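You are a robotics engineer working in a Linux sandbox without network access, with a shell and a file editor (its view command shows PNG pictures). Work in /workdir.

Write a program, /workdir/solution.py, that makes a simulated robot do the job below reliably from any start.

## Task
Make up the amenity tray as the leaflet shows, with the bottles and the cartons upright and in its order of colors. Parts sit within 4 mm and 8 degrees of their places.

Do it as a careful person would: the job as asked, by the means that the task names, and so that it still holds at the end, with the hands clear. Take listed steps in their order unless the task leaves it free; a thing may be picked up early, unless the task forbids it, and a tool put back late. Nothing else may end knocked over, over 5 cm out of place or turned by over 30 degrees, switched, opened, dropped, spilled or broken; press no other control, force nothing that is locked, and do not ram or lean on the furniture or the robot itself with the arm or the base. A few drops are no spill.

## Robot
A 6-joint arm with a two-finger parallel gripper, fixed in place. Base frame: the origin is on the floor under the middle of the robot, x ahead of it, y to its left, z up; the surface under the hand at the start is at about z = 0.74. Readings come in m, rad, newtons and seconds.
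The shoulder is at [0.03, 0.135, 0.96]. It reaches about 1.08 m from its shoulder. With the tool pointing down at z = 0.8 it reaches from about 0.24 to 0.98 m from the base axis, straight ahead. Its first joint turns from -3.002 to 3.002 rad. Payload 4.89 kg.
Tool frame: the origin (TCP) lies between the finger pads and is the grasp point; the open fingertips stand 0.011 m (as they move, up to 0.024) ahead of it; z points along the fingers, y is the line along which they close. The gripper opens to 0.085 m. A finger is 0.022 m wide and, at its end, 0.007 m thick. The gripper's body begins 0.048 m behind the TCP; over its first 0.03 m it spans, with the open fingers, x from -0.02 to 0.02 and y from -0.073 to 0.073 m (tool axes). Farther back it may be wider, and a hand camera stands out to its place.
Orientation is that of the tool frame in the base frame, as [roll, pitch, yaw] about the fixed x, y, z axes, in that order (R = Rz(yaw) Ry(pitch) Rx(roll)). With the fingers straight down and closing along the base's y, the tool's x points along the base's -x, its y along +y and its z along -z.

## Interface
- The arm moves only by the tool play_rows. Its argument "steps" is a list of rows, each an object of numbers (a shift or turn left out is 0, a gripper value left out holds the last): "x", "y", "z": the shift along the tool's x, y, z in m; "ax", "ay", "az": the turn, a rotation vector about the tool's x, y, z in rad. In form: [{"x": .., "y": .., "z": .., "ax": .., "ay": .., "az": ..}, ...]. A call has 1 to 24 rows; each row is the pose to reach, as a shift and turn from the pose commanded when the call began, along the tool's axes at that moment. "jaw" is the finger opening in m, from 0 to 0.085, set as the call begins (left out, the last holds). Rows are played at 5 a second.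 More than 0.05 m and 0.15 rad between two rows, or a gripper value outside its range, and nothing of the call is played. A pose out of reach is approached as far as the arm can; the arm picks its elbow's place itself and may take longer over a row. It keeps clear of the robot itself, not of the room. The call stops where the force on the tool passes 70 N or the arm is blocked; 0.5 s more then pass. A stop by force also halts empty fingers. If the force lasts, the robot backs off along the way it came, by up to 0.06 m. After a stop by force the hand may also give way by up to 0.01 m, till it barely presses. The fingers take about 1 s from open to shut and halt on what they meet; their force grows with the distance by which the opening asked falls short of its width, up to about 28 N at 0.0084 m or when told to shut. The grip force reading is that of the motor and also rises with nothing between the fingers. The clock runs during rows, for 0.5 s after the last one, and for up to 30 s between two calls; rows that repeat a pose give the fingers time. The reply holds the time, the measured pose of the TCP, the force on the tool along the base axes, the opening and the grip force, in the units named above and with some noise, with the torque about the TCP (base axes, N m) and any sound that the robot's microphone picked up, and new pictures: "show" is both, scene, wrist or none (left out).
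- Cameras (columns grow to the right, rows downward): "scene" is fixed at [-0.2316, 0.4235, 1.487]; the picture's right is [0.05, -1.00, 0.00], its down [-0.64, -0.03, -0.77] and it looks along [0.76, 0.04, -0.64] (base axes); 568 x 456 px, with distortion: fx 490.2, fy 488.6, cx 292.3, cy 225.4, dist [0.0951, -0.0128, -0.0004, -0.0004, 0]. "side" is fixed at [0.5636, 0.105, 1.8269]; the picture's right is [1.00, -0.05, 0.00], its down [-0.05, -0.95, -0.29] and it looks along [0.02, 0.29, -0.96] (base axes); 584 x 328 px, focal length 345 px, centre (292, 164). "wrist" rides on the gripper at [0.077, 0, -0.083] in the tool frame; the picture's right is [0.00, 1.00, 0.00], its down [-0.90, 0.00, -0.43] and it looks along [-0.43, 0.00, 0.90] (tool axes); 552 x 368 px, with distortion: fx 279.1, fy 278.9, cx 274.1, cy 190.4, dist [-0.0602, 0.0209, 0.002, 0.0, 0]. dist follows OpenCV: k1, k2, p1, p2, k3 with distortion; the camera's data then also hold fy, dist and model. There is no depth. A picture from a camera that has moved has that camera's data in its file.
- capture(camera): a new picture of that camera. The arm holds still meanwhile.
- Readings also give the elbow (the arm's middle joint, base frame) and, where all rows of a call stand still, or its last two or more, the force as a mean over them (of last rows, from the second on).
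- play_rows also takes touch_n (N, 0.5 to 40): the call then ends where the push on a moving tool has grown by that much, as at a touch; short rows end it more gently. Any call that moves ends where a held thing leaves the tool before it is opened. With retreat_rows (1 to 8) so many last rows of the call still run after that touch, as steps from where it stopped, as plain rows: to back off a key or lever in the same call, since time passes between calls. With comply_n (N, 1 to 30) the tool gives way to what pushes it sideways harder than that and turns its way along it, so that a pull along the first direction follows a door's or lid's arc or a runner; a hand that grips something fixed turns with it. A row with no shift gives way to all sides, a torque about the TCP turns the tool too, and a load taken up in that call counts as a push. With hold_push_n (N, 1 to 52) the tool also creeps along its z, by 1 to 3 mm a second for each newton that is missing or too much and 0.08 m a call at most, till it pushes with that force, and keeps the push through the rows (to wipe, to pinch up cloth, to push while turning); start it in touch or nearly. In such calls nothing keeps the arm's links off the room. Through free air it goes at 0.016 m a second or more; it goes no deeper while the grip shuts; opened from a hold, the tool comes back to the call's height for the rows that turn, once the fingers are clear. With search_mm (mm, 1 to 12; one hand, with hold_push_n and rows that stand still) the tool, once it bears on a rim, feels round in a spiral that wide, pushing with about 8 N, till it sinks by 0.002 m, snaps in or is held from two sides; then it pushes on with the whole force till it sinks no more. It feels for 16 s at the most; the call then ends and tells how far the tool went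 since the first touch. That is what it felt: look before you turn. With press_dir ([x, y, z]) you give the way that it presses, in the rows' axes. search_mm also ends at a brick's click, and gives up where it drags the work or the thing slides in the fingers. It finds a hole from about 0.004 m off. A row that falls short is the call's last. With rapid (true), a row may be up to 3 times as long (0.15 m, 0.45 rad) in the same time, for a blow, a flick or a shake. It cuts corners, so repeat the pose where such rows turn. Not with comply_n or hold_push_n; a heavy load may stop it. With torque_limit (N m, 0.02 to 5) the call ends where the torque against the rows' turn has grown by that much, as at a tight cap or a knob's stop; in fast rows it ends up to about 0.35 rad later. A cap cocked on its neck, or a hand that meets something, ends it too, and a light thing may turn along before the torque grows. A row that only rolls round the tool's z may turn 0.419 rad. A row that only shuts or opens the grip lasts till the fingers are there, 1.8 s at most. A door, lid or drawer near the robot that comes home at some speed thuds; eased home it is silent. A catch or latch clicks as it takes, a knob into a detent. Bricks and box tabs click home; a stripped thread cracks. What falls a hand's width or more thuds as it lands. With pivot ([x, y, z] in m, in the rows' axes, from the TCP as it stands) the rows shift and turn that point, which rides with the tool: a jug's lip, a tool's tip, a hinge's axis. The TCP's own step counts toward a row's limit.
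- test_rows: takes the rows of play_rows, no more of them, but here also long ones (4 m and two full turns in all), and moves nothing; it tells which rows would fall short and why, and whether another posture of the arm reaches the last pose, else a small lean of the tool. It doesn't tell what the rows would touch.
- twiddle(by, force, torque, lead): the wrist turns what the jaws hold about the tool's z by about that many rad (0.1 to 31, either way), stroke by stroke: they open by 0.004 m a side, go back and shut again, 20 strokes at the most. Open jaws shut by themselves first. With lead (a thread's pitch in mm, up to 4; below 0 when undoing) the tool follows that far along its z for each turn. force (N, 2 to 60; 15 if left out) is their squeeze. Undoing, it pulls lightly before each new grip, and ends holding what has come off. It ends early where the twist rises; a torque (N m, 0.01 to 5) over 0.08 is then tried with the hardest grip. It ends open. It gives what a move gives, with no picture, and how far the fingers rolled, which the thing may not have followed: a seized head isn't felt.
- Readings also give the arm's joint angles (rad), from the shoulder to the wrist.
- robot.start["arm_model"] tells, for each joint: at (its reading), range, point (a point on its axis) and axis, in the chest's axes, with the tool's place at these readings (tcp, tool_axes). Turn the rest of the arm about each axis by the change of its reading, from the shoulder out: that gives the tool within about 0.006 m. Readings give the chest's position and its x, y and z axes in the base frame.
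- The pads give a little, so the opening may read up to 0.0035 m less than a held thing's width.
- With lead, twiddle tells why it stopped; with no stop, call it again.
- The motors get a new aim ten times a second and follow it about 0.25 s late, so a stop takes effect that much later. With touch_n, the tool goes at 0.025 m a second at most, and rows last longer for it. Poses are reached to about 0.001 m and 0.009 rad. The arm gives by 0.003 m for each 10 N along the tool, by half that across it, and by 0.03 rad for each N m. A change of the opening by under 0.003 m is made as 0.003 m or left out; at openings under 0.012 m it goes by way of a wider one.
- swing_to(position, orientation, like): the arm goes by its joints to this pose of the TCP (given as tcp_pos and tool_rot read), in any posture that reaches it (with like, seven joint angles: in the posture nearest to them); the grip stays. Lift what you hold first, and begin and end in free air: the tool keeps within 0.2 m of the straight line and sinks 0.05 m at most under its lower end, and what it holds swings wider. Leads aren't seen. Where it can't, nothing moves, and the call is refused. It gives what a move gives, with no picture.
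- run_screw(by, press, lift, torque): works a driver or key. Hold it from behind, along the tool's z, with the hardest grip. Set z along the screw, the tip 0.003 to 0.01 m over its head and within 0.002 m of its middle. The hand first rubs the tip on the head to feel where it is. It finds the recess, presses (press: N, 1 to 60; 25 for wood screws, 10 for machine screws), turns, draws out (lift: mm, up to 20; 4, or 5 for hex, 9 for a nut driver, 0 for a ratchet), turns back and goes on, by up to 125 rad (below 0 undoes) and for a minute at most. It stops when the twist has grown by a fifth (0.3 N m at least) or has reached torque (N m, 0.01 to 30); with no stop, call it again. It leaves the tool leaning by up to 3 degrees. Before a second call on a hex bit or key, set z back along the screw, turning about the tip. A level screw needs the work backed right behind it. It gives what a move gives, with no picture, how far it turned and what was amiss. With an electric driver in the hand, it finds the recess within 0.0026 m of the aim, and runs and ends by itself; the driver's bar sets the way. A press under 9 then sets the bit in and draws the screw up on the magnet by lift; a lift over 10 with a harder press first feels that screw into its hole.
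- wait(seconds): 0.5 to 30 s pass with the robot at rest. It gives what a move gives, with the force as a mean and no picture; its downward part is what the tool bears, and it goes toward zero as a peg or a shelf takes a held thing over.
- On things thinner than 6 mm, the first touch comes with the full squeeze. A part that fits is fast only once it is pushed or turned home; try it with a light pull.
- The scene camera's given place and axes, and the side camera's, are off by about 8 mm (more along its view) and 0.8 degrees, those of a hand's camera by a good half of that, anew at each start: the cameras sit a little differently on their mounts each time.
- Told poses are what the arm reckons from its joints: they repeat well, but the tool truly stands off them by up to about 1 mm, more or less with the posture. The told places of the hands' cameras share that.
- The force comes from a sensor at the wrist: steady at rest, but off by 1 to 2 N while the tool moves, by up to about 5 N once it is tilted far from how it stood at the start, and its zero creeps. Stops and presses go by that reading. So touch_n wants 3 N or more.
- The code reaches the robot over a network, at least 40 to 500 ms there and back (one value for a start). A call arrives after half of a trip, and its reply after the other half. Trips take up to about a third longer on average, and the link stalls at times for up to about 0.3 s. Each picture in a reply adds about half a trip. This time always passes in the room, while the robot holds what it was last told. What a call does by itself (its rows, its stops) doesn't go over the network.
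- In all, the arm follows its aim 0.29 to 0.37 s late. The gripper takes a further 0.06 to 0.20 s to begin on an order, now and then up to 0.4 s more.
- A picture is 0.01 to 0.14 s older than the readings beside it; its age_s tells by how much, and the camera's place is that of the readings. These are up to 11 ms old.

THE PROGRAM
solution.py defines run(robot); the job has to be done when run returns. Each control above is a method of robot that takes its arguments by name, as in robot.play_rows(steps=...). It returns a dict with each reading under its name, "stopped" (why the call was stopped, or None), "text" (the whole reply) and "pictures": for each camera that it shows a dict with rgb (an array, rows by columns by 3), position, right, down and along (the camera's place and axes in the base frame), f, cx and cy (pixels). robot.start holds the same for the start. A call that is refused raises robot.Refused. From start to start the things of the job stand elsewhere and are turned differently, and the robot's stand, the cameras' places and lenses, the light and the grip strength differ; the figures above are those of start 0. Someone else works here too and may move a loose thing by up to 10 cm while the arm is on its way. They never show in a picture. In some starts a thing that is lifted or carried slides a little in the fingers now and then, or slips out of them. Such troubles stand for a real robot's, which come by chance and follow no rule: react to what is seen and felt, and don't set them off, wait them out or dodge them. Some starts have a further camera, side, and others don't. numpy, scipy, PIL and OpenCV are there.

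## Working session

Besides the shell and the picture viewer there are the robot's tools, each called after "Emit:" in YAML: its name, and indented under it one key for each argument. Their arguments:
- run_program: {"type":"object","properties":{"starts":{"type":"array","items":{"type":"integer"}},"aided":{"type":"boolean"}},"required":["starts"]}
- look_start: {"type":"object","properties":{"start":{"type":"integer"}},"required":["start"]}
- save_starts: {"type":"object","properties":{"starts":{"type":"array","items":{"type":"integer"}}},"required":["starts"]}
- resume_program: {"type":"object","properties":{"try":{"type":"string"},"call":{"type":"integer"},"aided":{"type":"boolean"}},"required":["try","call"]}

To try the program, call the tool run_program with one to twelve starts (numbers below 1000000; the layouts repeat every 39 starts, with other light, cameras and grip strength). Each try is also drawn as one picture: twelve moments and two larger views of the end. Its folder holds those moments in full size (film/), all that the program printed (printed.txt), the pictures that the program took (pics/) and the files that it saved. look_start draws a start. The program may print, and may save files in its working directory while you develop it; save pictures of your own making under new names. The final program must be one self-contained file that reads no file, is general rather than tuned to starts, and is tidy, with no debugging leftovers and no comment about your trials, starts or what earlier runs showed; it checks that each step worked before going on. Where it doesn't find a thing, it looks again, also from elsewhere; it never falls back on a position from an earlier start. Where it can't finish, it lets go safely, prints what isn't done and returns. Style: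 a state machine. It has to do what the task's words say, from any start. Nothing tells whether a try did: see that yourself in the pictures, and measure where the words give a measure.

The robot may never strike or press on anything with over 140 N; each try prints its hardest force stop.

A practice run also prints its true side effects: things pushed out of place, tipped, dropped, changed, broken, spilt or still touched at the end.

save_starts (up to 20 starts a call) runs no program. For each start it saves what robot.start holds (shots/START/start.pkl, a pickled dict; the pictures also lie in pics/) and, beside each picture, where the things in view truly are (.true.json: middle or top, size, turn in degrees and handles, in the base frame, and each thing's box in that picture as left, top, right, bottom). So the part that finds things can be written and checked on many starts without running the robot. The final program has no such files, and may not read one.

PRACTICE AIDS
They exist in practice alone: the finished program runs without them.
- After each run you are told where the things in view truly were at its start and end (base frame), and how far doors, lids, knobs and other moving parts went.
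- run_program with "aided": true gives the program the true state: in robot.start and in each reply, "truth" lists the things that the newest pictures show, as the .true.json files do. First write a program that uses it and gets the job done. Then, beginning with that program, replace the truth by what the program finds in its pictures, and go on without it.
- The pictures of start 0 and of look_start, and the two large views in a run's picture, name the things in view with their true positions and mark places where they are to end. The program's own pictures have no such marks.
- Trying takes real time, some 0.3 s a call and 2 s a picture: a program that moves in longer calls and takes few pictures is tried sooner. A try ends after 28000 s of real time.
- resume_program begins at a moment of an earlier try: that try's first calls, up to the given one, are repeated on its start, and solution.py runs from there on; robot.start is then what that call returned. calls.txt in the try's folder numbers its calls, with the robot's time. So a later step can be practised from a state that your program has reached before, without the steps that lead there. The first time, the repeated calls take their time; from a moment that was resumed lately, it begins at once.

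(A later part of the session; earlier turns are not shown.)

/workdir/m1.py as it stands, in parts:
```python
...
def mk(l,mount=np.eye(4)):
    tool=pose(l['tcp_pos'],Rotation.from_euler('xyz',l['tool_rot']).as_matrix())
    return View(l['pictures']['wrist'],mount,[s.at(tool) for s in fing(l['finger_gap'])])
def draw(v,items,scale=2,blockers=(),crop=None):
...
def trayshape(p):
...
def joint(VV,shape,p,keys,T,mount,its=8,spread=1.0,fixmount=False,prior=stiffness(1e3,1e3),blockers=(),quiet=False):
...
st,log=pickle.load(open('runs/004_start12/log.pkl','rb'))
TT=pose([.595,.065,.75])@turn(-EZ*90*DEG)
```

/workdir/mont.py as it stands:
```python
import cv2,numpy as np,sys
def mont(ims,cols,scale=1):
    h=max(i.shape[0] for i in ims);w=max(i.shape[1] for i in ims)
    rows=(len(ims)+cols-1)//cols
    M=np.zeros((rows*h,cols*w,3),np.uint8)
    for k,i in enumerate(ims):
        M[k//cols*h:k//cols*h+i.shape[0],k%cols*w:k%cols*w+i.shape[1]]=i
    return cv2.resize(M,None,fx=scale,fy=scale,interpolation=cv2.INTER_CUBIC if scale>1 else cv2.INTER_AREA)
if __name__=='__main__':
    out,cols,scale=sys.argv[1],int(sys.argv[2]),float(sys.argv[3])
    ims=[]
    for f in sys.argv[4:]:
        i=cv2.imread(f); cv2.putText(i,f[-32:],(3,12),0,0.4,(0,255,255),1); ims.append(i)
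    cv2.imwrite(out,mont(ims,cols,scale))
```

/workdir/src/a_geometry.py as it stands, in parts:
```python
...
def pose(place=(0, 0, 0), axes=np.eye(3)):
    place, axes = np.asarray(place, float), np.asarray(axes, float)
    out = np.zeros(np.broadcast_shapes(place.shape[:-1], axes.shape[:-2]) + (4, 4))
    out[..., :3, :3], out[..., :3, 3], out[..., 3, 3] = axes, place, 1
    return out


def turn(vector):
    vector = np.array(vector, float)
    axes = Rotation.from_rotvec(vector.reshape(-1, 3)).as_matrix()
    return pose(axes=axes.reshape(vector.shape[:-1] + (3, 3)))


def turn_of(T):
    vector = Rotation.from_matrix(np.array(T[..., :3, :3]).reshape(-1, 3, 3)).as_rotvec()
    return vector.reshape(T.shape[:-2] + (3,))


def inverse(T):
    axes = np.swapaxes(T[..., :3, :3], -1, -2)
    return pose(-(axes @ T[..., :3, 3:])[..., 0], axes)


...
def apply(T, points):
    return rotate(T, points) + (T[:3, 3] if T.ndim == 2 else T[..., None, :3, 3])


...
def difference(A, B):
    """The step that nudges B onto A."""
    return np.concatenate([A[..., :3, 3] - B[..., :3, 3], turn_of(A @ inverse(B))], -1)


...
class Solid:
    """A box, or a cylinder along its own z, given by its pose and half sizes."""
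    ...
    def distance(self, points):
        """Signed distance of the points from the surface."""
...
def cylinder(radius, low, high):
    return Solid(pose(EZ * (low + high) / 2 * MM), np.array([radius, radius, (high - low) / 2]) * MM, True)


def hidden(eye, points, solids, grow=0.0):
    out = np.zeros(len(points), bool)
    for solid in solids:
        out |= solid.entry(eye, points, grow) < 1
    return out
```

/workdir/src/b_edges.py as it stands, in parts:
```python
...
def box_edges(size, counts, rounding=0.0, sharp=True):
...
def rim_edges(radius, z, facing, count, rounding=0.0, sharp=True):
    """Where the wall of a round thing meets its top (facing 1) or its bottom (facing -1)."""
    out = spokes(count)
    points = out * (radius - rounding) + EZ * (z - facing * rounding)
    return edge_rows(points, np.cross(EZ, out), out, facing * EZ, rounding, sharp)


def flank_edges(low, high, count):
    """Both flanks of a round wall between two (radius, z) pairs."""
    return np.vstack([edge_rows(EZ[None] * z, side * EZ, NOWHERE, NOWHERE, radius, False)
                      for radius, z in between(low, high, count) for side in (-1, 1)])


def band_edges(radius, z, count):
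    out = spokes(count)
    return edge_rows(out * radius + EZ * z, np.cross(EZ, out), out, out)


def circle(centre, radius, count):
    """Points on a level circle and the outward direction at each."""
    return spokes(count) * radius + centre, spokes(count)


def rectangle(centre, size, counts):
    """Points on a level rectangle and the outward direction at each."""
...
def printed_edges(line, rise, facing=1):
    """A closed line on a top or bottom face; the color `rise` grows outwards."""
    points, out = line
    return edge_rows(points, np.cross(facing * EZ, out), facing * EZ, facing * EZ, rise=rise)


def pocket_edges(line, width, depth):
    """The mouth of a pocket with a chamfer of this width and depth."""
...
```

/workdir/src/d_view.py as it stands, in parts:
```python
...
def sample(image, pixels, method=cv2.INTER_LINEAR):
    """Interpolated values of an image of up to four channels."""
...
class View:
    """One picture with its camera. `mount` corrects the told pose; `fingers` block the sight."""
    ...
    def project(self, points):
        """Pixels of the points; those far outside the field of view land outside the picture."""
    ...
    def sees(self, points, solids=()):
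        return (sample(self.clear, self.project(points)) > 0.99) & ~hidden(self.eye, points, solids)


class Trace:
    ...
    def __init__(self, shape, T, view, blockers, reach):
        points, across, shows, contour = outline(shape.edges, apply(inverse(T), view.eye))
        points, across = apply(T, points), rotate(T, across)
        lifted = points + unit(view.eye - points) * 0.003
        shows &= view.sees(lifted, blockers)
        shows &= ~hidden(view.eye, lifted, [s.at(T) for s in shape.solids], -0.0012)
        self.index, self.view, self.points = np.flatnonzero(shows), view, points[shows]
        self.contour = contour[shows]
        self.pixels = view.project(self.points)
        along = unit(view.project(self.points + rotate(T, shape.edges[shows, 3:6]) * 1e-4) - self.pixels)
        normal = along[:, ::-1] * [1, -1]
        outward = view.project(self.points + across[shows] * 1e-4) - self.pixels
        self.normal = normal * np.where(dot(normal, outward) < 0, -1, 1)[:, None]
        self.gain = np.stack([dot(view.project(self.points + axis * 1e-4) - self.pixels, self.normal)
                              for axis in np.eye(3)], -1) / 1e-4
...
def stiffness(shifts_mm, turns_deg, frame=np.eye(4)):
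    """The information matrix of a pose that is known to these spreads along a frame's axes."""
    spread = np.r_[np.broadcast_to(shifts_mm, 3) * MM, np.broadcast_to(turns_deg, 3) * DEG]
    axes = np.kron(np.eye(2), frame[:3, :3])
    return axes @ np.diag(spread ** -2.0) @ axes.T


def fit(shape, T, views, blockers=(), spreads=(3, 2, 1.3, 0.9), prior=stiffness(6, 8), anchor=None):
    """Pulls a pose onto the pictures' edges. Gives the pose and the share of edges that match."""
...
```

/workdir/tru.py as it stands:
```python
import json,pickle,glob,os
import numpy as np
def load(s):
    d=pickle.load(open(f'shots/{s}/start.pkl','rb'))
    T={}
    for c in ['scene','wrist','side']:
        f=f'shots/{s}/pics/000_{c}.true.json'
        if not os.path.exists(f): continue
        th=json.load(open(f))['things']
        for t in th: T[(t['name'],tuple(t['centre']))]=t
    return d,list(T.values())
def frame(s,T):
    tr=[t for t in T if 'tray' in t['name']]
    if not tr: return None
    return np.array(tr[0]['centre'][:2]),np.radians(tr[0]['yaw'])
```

View /workdir/v/a.png

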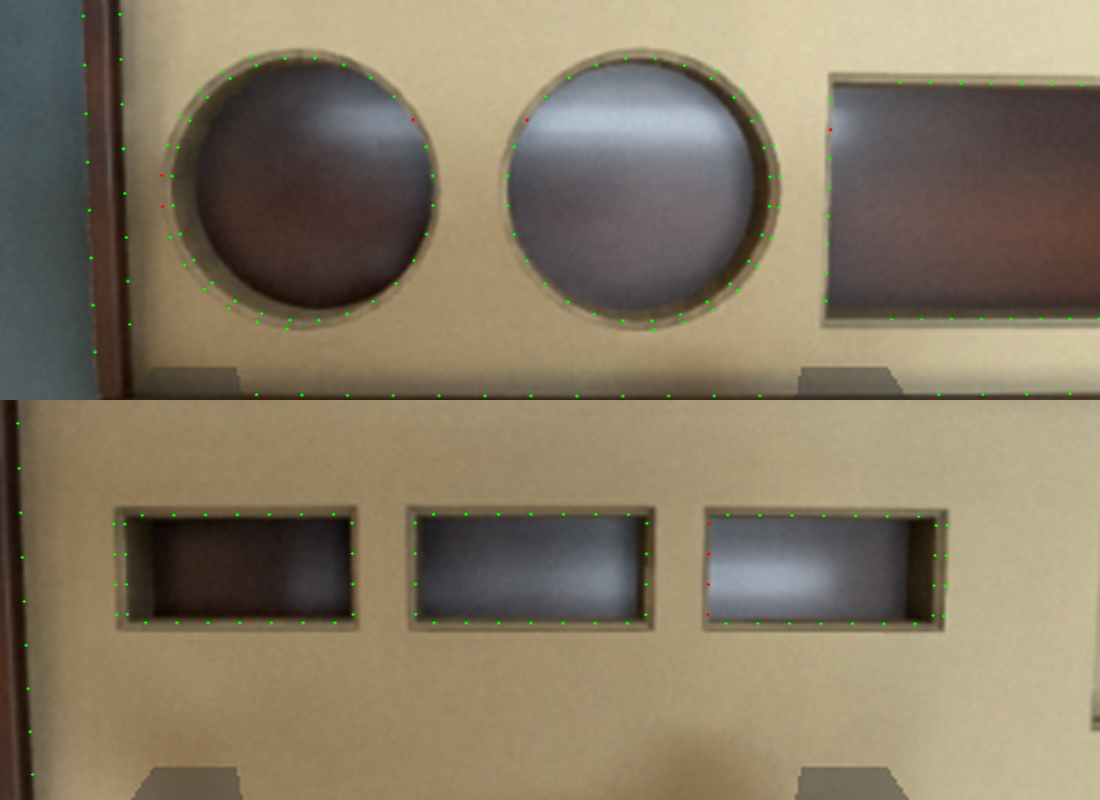

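```bash
cd /workdir; cat > m3.py <<'E'
exec(open('m1.py').read())
VV=[mk(l) for l in log]
mount,T,_=pickle.load(open('cal12c.pkl','rb'))
p=dict(z=20.,lx=-68,ly=50,ll=173.6,lw=47.6,sx=-100,sy=-44,sl=86.2,sw=58.2,g1=57,g2=124,gy=48,gr=26.25,c1=0,c2=58,c3=116,cy=-46,cl=45.6,cw=21.6,w=1.5,d=2,L=330,W=190,Li=318,Wi=178,r=1.2)
mount,T,E=joint(VV[:13],trayshape,p,list(p),TT,mount,8,spread=.6,prior=stiffness((3,3,3),.3))
print(difference(mount,np.eye(4))*1e3,difference(T,TT)*1e3);print(E.std(0)*1e3)
pickle.dump((mount,T,p),open('cal12d.pkl','wb'))
E
cat > m4.py <<'E'
exec(open('m1.py').read())
mount,T,_=pickle.load(open('cal12d.pkl','rb'))
VV=[mk(l,mount) for l in log]
def B(p): return [box((-p['L']/2,p['L']/2),(-p['W']/2,p['W']/2),(-p['H']/2,p['H']/2))]
def stand(p): return NS(solids=B(p),edges=np.vstack([box_edges((p['L'],p['W'],p['H']),(16,6,4),p['r'])]+[pocket_edges(circle((k*p['pitch'],0,p['H']/2),p['hr'],20),p['w'],p['d']) for k in(-1.5,-.5,.5,1.5)]))
def carton(p): return NS(solids=B(p),edges=box_edges((p['L'],p['W'],p['H']),(8,5,10),p['r']))
def soap(p): return NS(solids=B(p),edges=np.vstack([box_edges((p['L'],p['W'],p['H']),(10,6,4),p['r'],False),printed_edges(circle((0,0,p['H']/2),p['dot'],12),EY),printed_edges(rectangle((0,0,p['H']/2),(p['band'],30),(0,6)),-EY)]))
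def saucer(p): return NS(solids=B(p),edges=np.vstack([box_edges((p['L'],p['W'],p['H']),(12,8,3),p['r']),pocket_edges(rectangle((0,0,p['H']/2),(p['l'],p['ww']),(10,6)),p['w'],p['d'])]))
def cover(p):
    h=p['H']/2
    return NS(solids=[cylinder(p['R'],-h,h)],edges=np.vstack([rim_edges(p['R'],h,1,32,p['r']),rim_edges(p['Rb'],-h,-1,32),flank_edges((p['Rb'],-h),(p['R'],h),2),printed_edges(circle((0,0,h),p['ro'],24),BLUISH),printed_edges(circle((0,0,h),p['ri'],24),-BLUISH)]))
def glass(p):
    h=p['H']/2
    return NS(solids=[cylinder(p['Rb'],-h,h)],edges=np.vstack([printed_edges(circle((0,0,h),p['R'],32),BLUISH),printed_edges(circle((0,0,h),p['Ri'],32),-BLUISH),rim_edges(p['Rb'],-h,-1,32,p['r']),flank_edges((p['Rb'],-h),(p['R'],h),10)]))
def bottle(p):
    h=p['H']/2;R=p['R']
    return NS(solids=[cylinder(R,-h,p['sh']-5),cylinder(p['C'],0,h)],edges=np.vstack([rim_edges(p['C'],h,1,20,p['rc']),flank_edges((p['C'],h-14),(p['C'],h-1),4),rim_edges(R,-h,-1,24,p['r'],False),flank_edges((R,-h+3),(R,p['sh']-p['rs']),10),rim_edges(R,p['sh'],1,24,p['rs'],False),band_edges(R,p['l0'],24),band_edges(R,p['l1'],24)]))
tr={}
for t in st['truth']: tr.setdefault(t['name'],[]).append(t)
def P(t): return pose(t['centre'])@turn(EZ*t['yaw']*DEG)
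ims=[]
for name,i,f,p,views in [('bamboo bottle stand',0,stand,dict(L=172,W=46,H=32,r=.5,pitch=42,hr=16.8,w=1.5,d=2),[22,23,24,20,21]),
 ('wrapped soap',0,soap,dict(L=62,W=36,H=22,r=3,dot=5.5,band=22),[13,14,15,16,17,12]),('soap saucer',0,saucer,dict(L=84,W=56,H=18,r=1,l=64,ww=38,w=2,d=2),[16,17,18,19,13,20,21]),
 ('glass cover',0,cover,dict(H=13,R=30,Rb=30,r=.5,ro=22,ri=20.3),[29,10,11,26,0,1,2,6]),
 ('frosted rinsing glass',0,glass,dict(H=80,R=27.5,Ri=25,Rb=24.5,r=.5),[25,27,26,35,10,6,8]),
 ('guest body wash bottle',0,bottle,dict(H=89,R=16,C=10.5,rc=.5,r=2,sh=27,rs=8,l0=-24,l1=8),[20,21,18,17,23]),
 ('guest lotion bottle',0,bottle,dict(H=89,R=16,C=10.5,rc=.5,r=2,sh=27,rs=8,l0=-24,l1=8),[15,23,22,24,3,5,1]),
 ('shower cap carton',0,carton,dict(L=44,W=20,H=66,r=.2),[28,29,6,7,8,11])]:
    t=tr[name][i];print(name)
    bl=[Solid(P(o),np.array(o['size'])/2+.001,o['size'][0]==o['size'][1]) for o in st['truth'] if o is not t and 'board' not in o['name']]
    _,T,_=joint([VV[k] for k in views],f,p,list(p),P(t),mount,10,fixmount=True,blockers=bl,prior=stiffness(3,1));print(difference(T,P(t))*1e3)
    ims+=[draw(VV[k],[(f(p),T)],2,bl,400) for k in views[:2]]
cv2.imwrite('v/a.png',mont(ims,4))
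E
python3 m3.py; python3 m4.py
```

```text
rms [0.27 0.2  0.22 0.21 0.2  0.16 0.21 0.19 0.19 0.21 0.19 0.24 0.26] 
w [0.83 0.91 0.88 0.88 0.9  0.93 0.87 0.89 0.92 0.89 0.92 0.88 0.88]
{'z': 20.32, 'lx': -67.96, 'ly': 50.01, 'll': 173.64, 'lw': 47.71, 'sx': -99.88, 'sy': -43.96, 'sl': 85.99, 'sw': 57.99, 'g1': 56.96, 'g2': 124.0, 'gy': 48.0, 'gr': 26.26, 'c1': -0.02, 'c2': 57.96, 'c3': 116.01, 'cy': -45.9, 'cl': 45.57, 'cw': 21.49, 'w': 1.36, 'd': 2.2, 'L': 329.73, 'W': 189.85, 'Li': 317.69, 'Wi': 177.83, 'r': 1.29}
[ 0.54 -4.37 -4.88  4.92  0.1   0.41] [ 0.32  0.42 -0.2   0.96 -2.9   0.46]
[0.1  0.08 0.12 0.11 0.22 0.18]
bamboo bottle stand
rms [0.36 0.18 0.31 0.33 0.36] 
w [0.91 0.96 0.92 0.87 0.91]
{'L': 171.66, 'W': 45.78, 'H': 32.27, 'r': 1.0, 'pitch': 41.9, 'hr': 16.89, 'w': 0.82, 'd': 1.56}
[ 0.26  0.31  0.24 -0.74 -2.72 -2.58]
wrapped soap
rms [0.13 0.19 0.21 0.22 0.19 0.21] 
w [0.99 0.94 0.92 0.94 0.95 0.93]
{'L': 61.95, 'W': 35.82, 'H': 21.1, 'r': 3.91, 'dot': 5.52, 'band': 25.08}
[ 0.15  0.41  0.62  0.39 -0.46 -0.18]
soap saucer
rms [0.43 0.23 0.26 0.33 0.27 0.22 0.27] 
w [0.83 0.93 0.88 0.87 0.94 0.85 0.88]
{'L': 84.06, 'W': 56.14, 'H': 18.06, 'r': 1.65, 'l': 63.17, 'ww': 37.5, 'w': 2.75, 'd': 2.79}
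[ 0.29  0.26 -0.08  0.48 -2.64 -1.38]
glass cover
rms [0.2  0.22 0.2  0.16 0.16 0.19 0.22 0.29] 
w [0.98 0.96 0.91 0.98 0.94 0.95 0.95 0.93]
{'H': 13.26, 'R': 29.23, 'Rb': 29.94, 'r': 0.45, 'ro': 22.01, 'ri': 19.83}
[ 0.36  0.33  0.29 -0.68 -3.65 -0.03]
frosted rinsing glass
rms [0.7  0.55 0.4   nan 0.61 0.56 0.58] 
w [0.39 0.48 0.9   nan 0.73 0.64 0.4 ]
{'H': 79.12, 'R': 26.32, 'Ri': 25.74, 'Rb': 24.78, 'r': 1.28}
[-0.46  0.14  0.36 11.58 -9.91  0.  ]
guest body wash bottle
rms [0.46 0.51 0.43 0.45 0.5 ] 
w [0.62 0.68 0.61 0.64 0.52]
{'H': 88.78, 'R': 15.88, 'C': 10.68, 'rc': 1.44, 'r': 1.9, 'sh': 28.99, 'rs': 8.12, 'l0': -24.51, 'l1': 8.73}
[ 0.35  0.13  0.32  3.28 -0.65 -0.  ]
guest lotion bottle
rms [0.39 0.59 0.41 0.49 0.39  nan 0.39] 
w [0.55 0.51 0.65 0.73 0.66  nan 0.68]
{'H': 89.78, 'R': 15.88, 'C': 10.86, 'rc': 1.04, 'r': 2.34, 'sh': 28.94, 'rs': 7.25, 'l0': -22.51, 'l1': 6.74}
[  0.22   0.31   0.99  15.98 -11.96  -0.  ]
shower cap carton
rms [0.21 0.2  0.19  nan  nan 0.29] 
w [0.96 0.96 0.98  nan  nan 0.95]
{'L': 44.01, 'W': 19.58, 'H': 66.15, 'r': 0.44}
[ 0.27  0.41  0.02  0.02 -2.9   3.93]<string>:39: RuntimeWarning: invalid value encountered in scalar divide
<string>:39: RuntimeWarning: Mean of empty slice.
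numpy/_core/_methods.py:144: RuntimeWarning: invalid value encountered in scalar divide
  ret = ret.dtype.type(ret / rcount)
```

View /workdir/v/a.png

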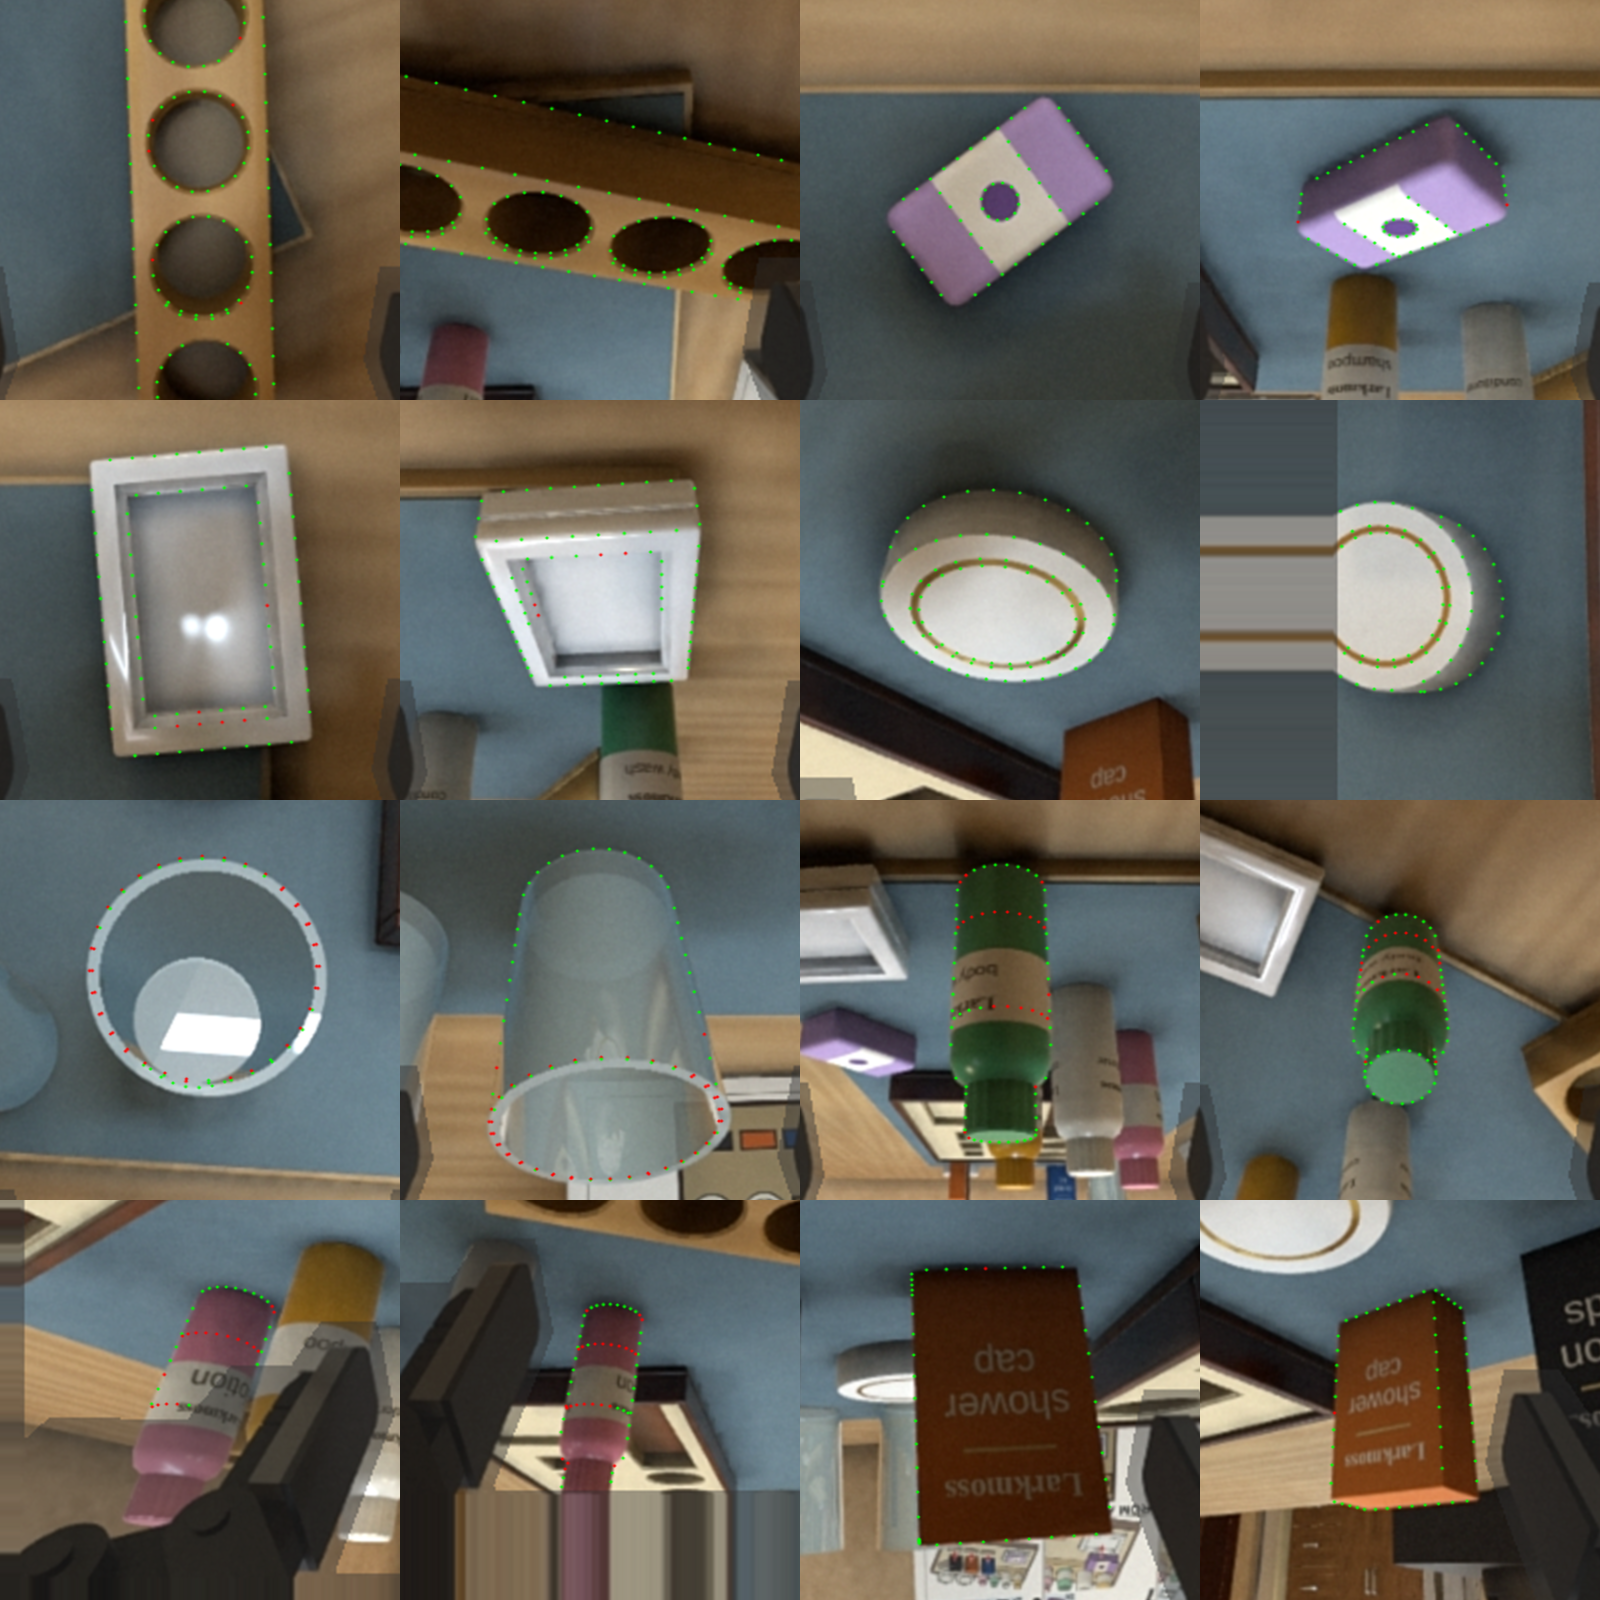

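```bash
cd /workdir; python3 - <<'E'
s=open('m4.py').read()
s=s.replace("p['R'],32),BLUISH),printed_edges(circle((0,0,h),p['Ri'],32),-BLUISH)","p['R'],32),-BLUISH),printed_edges(circle((0,0,h),p['Ri'],32),BLUISH),printed_edges(circle((0,0,p['fz']),p['fr'],24),-BLUISH)").replace("solids=[cylinder(p['Rb'],-h,h)]","mouth=[cylinder(23,39,40)],solids=[cylinder(p['R'],-h,h)]").replace("Rb=24.5,r=.5","Rb=24.5,r=.5,fz=-34,fr=22").replace("l0=-24,l1=8","l0=-11,l1=13").replace("sh=27","sh=29").replace("l=64,ww=38,w=2,d=2","l=64,ww=38,w=2.5,d=3").replace("hr=16.8,w=1.5,d=2","hr=16.5,w=1.2,d=2")
s=s.replace("    t=tr[name][i];","    if not any(k in name for k in ('rinsing','guest')): continue\n    t=tr[name][i];")
open('m4.py','w').write(s)
s=open('src/d_view.py').read()
s=s.replace("        shows &= ~hidden(view.eye, lifted, [s.at(T) for s in shape.solids], -0.0012)\n","""        shows &= (~hidden(view.eye, lifted, [s.at(T) for s in shape.solids], -0.0012)
                  | hidden(view.eye, lifted, [s.at(T) for s in getattr(shape,'mouth',())]))
""")
open('src/d_view.py','w').write(s)
E
python3 m4.py 2>/dev/null
cat > m5.py <<'E'
exec(open('m1.py').read())
from tru import *
import time
_,_,p=pickle.load(open('cal12d.pkl','rb'));TR=trayshape(p)
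def feat(rgb):
    l=np.log(np.float32(rgb)+12); return np.dstack([l[...,1],3*(l[...,0]-l[...,2])])
def plane(T,xs,ys):
    X,Y=np.meshgrid(xs,ys); return apply(T,np.stack([X,Y,0*X],-1))
def rough(v):
    c=.008
    P=plane(np.eye(4),np.arange(-36,37)*c,np.arange(-26,27)*c)
    tm=np.zeros(P.shape,np.float32)+(140,105,65)
    for s,col in [(box((-400,400),(-135,185),(-9,9)),(75,95,105)),(box((-165,165),(-95,95),(-9,9)),(55,35,30)),(box((-159,159),(-89,89),(-9,9)),(165,152,118)),(box((-155,19),(26,74),(-9,9)),(65,45,38))]+[(cylinder(26,-9,9).at(pose([x,.048,0])),(65,45,38)) for x in(.057,.124)]+[(box((x-23,x+23),(-57,-35),(-9,9)),(65,45,38)) for x in(0,58,116)]:
        tm[s.distance(P)<0]=col
    tm=cv2.GaussianBlur(feat(tm),(0,0),1); g=np.arange(-160,161)*c
    Q=plane(pose([0,0,.765]),g,g); im=cv2.GaussianBlur(feat(np.where(v.sees(Q.reshape(-1,3)).reshape(Q.shape[:2])[...,None],sample(v.image,v.project(Q)),(140,105,65))),(0,0),1)
    best=(-1,)
    for a in np.arange(0,360,5)*DEG:
        F=pose([0,0,.75])@turn(EZ*a); G=plane(F,g,g)
        sc=cv2.matchTemplate(sample(im,G[...,:2]/c+160),tm,cv2.TM_CCOEFF_NORMED)
        j,i=np.unravel_index(sc.argmax(),sc.shape)
        if sc[j,i]>best[0]: best=(sc[j,i],pose(G[j+26,i+36],F[:3,:3]))
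    return best
out={};ims=[]
for s in range(39):
    d,T=load(s);F=frame(s,T);line=f'{s} '
    for c in('scene','side'):
        v=View(d['pictures'][c]);sc,A=rough(v);A,q=fit(TR,A,[v],prior=stiffness((15,15,.1),(.01,.01,4)))
        line+=f'{c} {sc:.2f} {q:.2f} {A[:2,3]*1e3-(F[0]*1e3 if F else 0)} {turn_of(A)[2]/DEG:.0f} | '
        out[s,c]=A
    if not F or s%6==0 or sc<.5: print(line)
    if s in(0,1,11,12,13,20,23,34,36):
        for c in('scene','side'):
            v=View(d['pictures'][c]);Q=plane(out[s,c]@pose([0,0,-.01]),np.arange(-1,1,.004),np.arange(.7,-.6,-.004));im=np.uint8(sample(v.image,v.project(Q))[...,::-1]).copy()
            im[::25,::25]=(0,255,255);im[175,:]//=2;im[:,250]//=2
            if c=='side': ims.append(im)
pickle.dump(out,open('trays.pkl','wb'));cv2.imwrite('v/a.png',mont(ims,3))
mount,T,_=pickle.load(open('cal12d.pkl','rb'))
l3=pickle.load(open('runs/003_start12/log.pkl','rb'));V=[View(l['pictures']['wrist'],mount) for l in l3]
from scipy.optimize import least_squares
for n,obs in {'TL':[(0,(1012/2.5,770/2.5)),(1,(625/1.7,550/1.7)),(2,((1746-938)/1.7,548/1.7))],'TR':[(0,(283/2.5,766/2.5)),(2,((987-938)/1.7,548/1.7))],'BL':[(0,(1004/2.5,238/2.5)),(5,(823/1.7,(1432-1251)/1.7)),(6,((1567-938)/1.7,(1430-1251)/1.7))],'BR':[(0,(277/2.5,253/2.5)),(4,((1138-938)/1.7,(822-626)/1.7)),(5,(16/1.7,(1451-1251)/1.7))],
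 'aTL':[(0,(563/2.5,380/2.5)),(4,((1468-938)/1.7,(968-626)/1.7)),(5,(325/1.7,(1593-1251)/1.7))],'aBR':[(0,(358/2.5,268/2.5)),(4,((1231-938)/1.7,(839-626)/1.7)),(5,(103/1.7,(1466-1251)/1.7))]}.items():
    r=least_squares(lambda x:np.concatenate([V[i].project(x)-u for i,u in obs]),[.87,.06,.85]);print(n,apply(inverse(T),r.x)*1e3,r.fun.std())
E
time python3 m5.py
```

```text
frosted rinsing glass
rms [0.19 0.35 0.25  nan  nan  nan 0.37] 
w [0.97 0.7  0.93  nan  nan  nan 0.38]
{'H': 79.5, 'R': 27.46, 'Ri': 24.67, 'Rb': 22.86, 'r': 0.5, 'fz': -32.85, 'fr': 22.79}
[ 0.34  0.35  0.41  1.33  0.33 -0.01]
guest body wash bottle
rms [0.39 0.44 0.34 0.33 0.42] 
w [0.81 0.83 0.87 0.88 0.78]
{'H': 89.43, 'R': 15.87, 'C': 10.67, 'rc': 1.64, 'r': 2.24, 'sh': 29.41, 'rs': 8.64, 'l0': -10.94, 'l1': 13.29}
[ 0.29  0.25  0.62  2.32 -0.25 -0.01]
guest lotion bottle
rms [0.36 0.39 0.35 0.49 0.24  nan 0.32] 
w [0.86 0.78 0.89 0.81 0.9   nan 0.85]
{'H': 89.24, 'R': 15.95, 'C': 10.95, 'rc': 0.77, 'r': 2.85, 'sh': 29.16, 'rs': 7.99, 'l0': -10.52, 'l1': 13.66}
[ 0.59  0.82  0.43  0.38 -1.22  0.  ]
0 scene 0.64 0.61 [ 26.26 -15.18] -44 | side 0.61 0.39 [ 56.69 -51.41] -45 | 
1 scene 0.80 0.86 [577.08 464.4 ] -45 | side 0.77 0.82 [590.22 470.82] -45 | 
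6 scene 0.83 0.87 [-10.02  -1.33] -45 | side 0.86 0.84 [-2.41  2.17] -44 | 
12 scene 0.79 0.85 [1.53 8.74] -91 | side 0.66 0.71 [-0.3   1.72] -90 | 
13 scene 0.74 0.74 [516.51 446.55] -44 | side 0.64 0.47 [574.66 431.55] -46 | 
18 scene 0.75 0.87 [467.5  431.77] -45 | side 0.79 0.46 [532.21 403.04] -45 | 
20 scene 0.75 0.89 [523.34 394.79] -45 | side 0.81 0.87 [514.23 393.27] -45 | 
24 scene 0.76 0.83 [17.51 -3.22] -91 | side 0.79 0.89 [-2.68 -6.96] -90 | 
30 scene 0.75 0.77 [  7.49 -22.16] -90 | side 0.84 0.78 [-10.2 -10.6] -90 | 
34 scene 0.76 0.45 [529.52 521.39] -45 | side 0.85 0.85 [484.15 573.04] -46 | 
35 scene 0.67 0.07 [ 608.29 -173.92] -22 | side 0.81 0.91 [482.3  433.33] -45 | 
36 scene 0.77 0.80 [ 10.51 -19.7 ] -46 | side 0.75 0.83 [ 0.12 -1.01] -45 | 
38 scene 0.73 0.34 [686.65 444.63] -45 | side 0.79 0.34 [681.42 437.06] -45 | 
TL [-186.2   376.51  255.53] 0.7084803086466304
TR [230.5  378.92 255.3 ] 0.12984715540039715
BL [-181.55  225.16   -3.94] 0.1510584532144596
BR [237.61 234.92  -3.79] 0.16545670772294094
aTL [ 68.5  270.53  63.42] 0.027720210299844592
aBR [187.56 238.34   5.89] 0.19375512387452165
real	0m55.326s
user	0m57.410s
sys	0m1.456s
```

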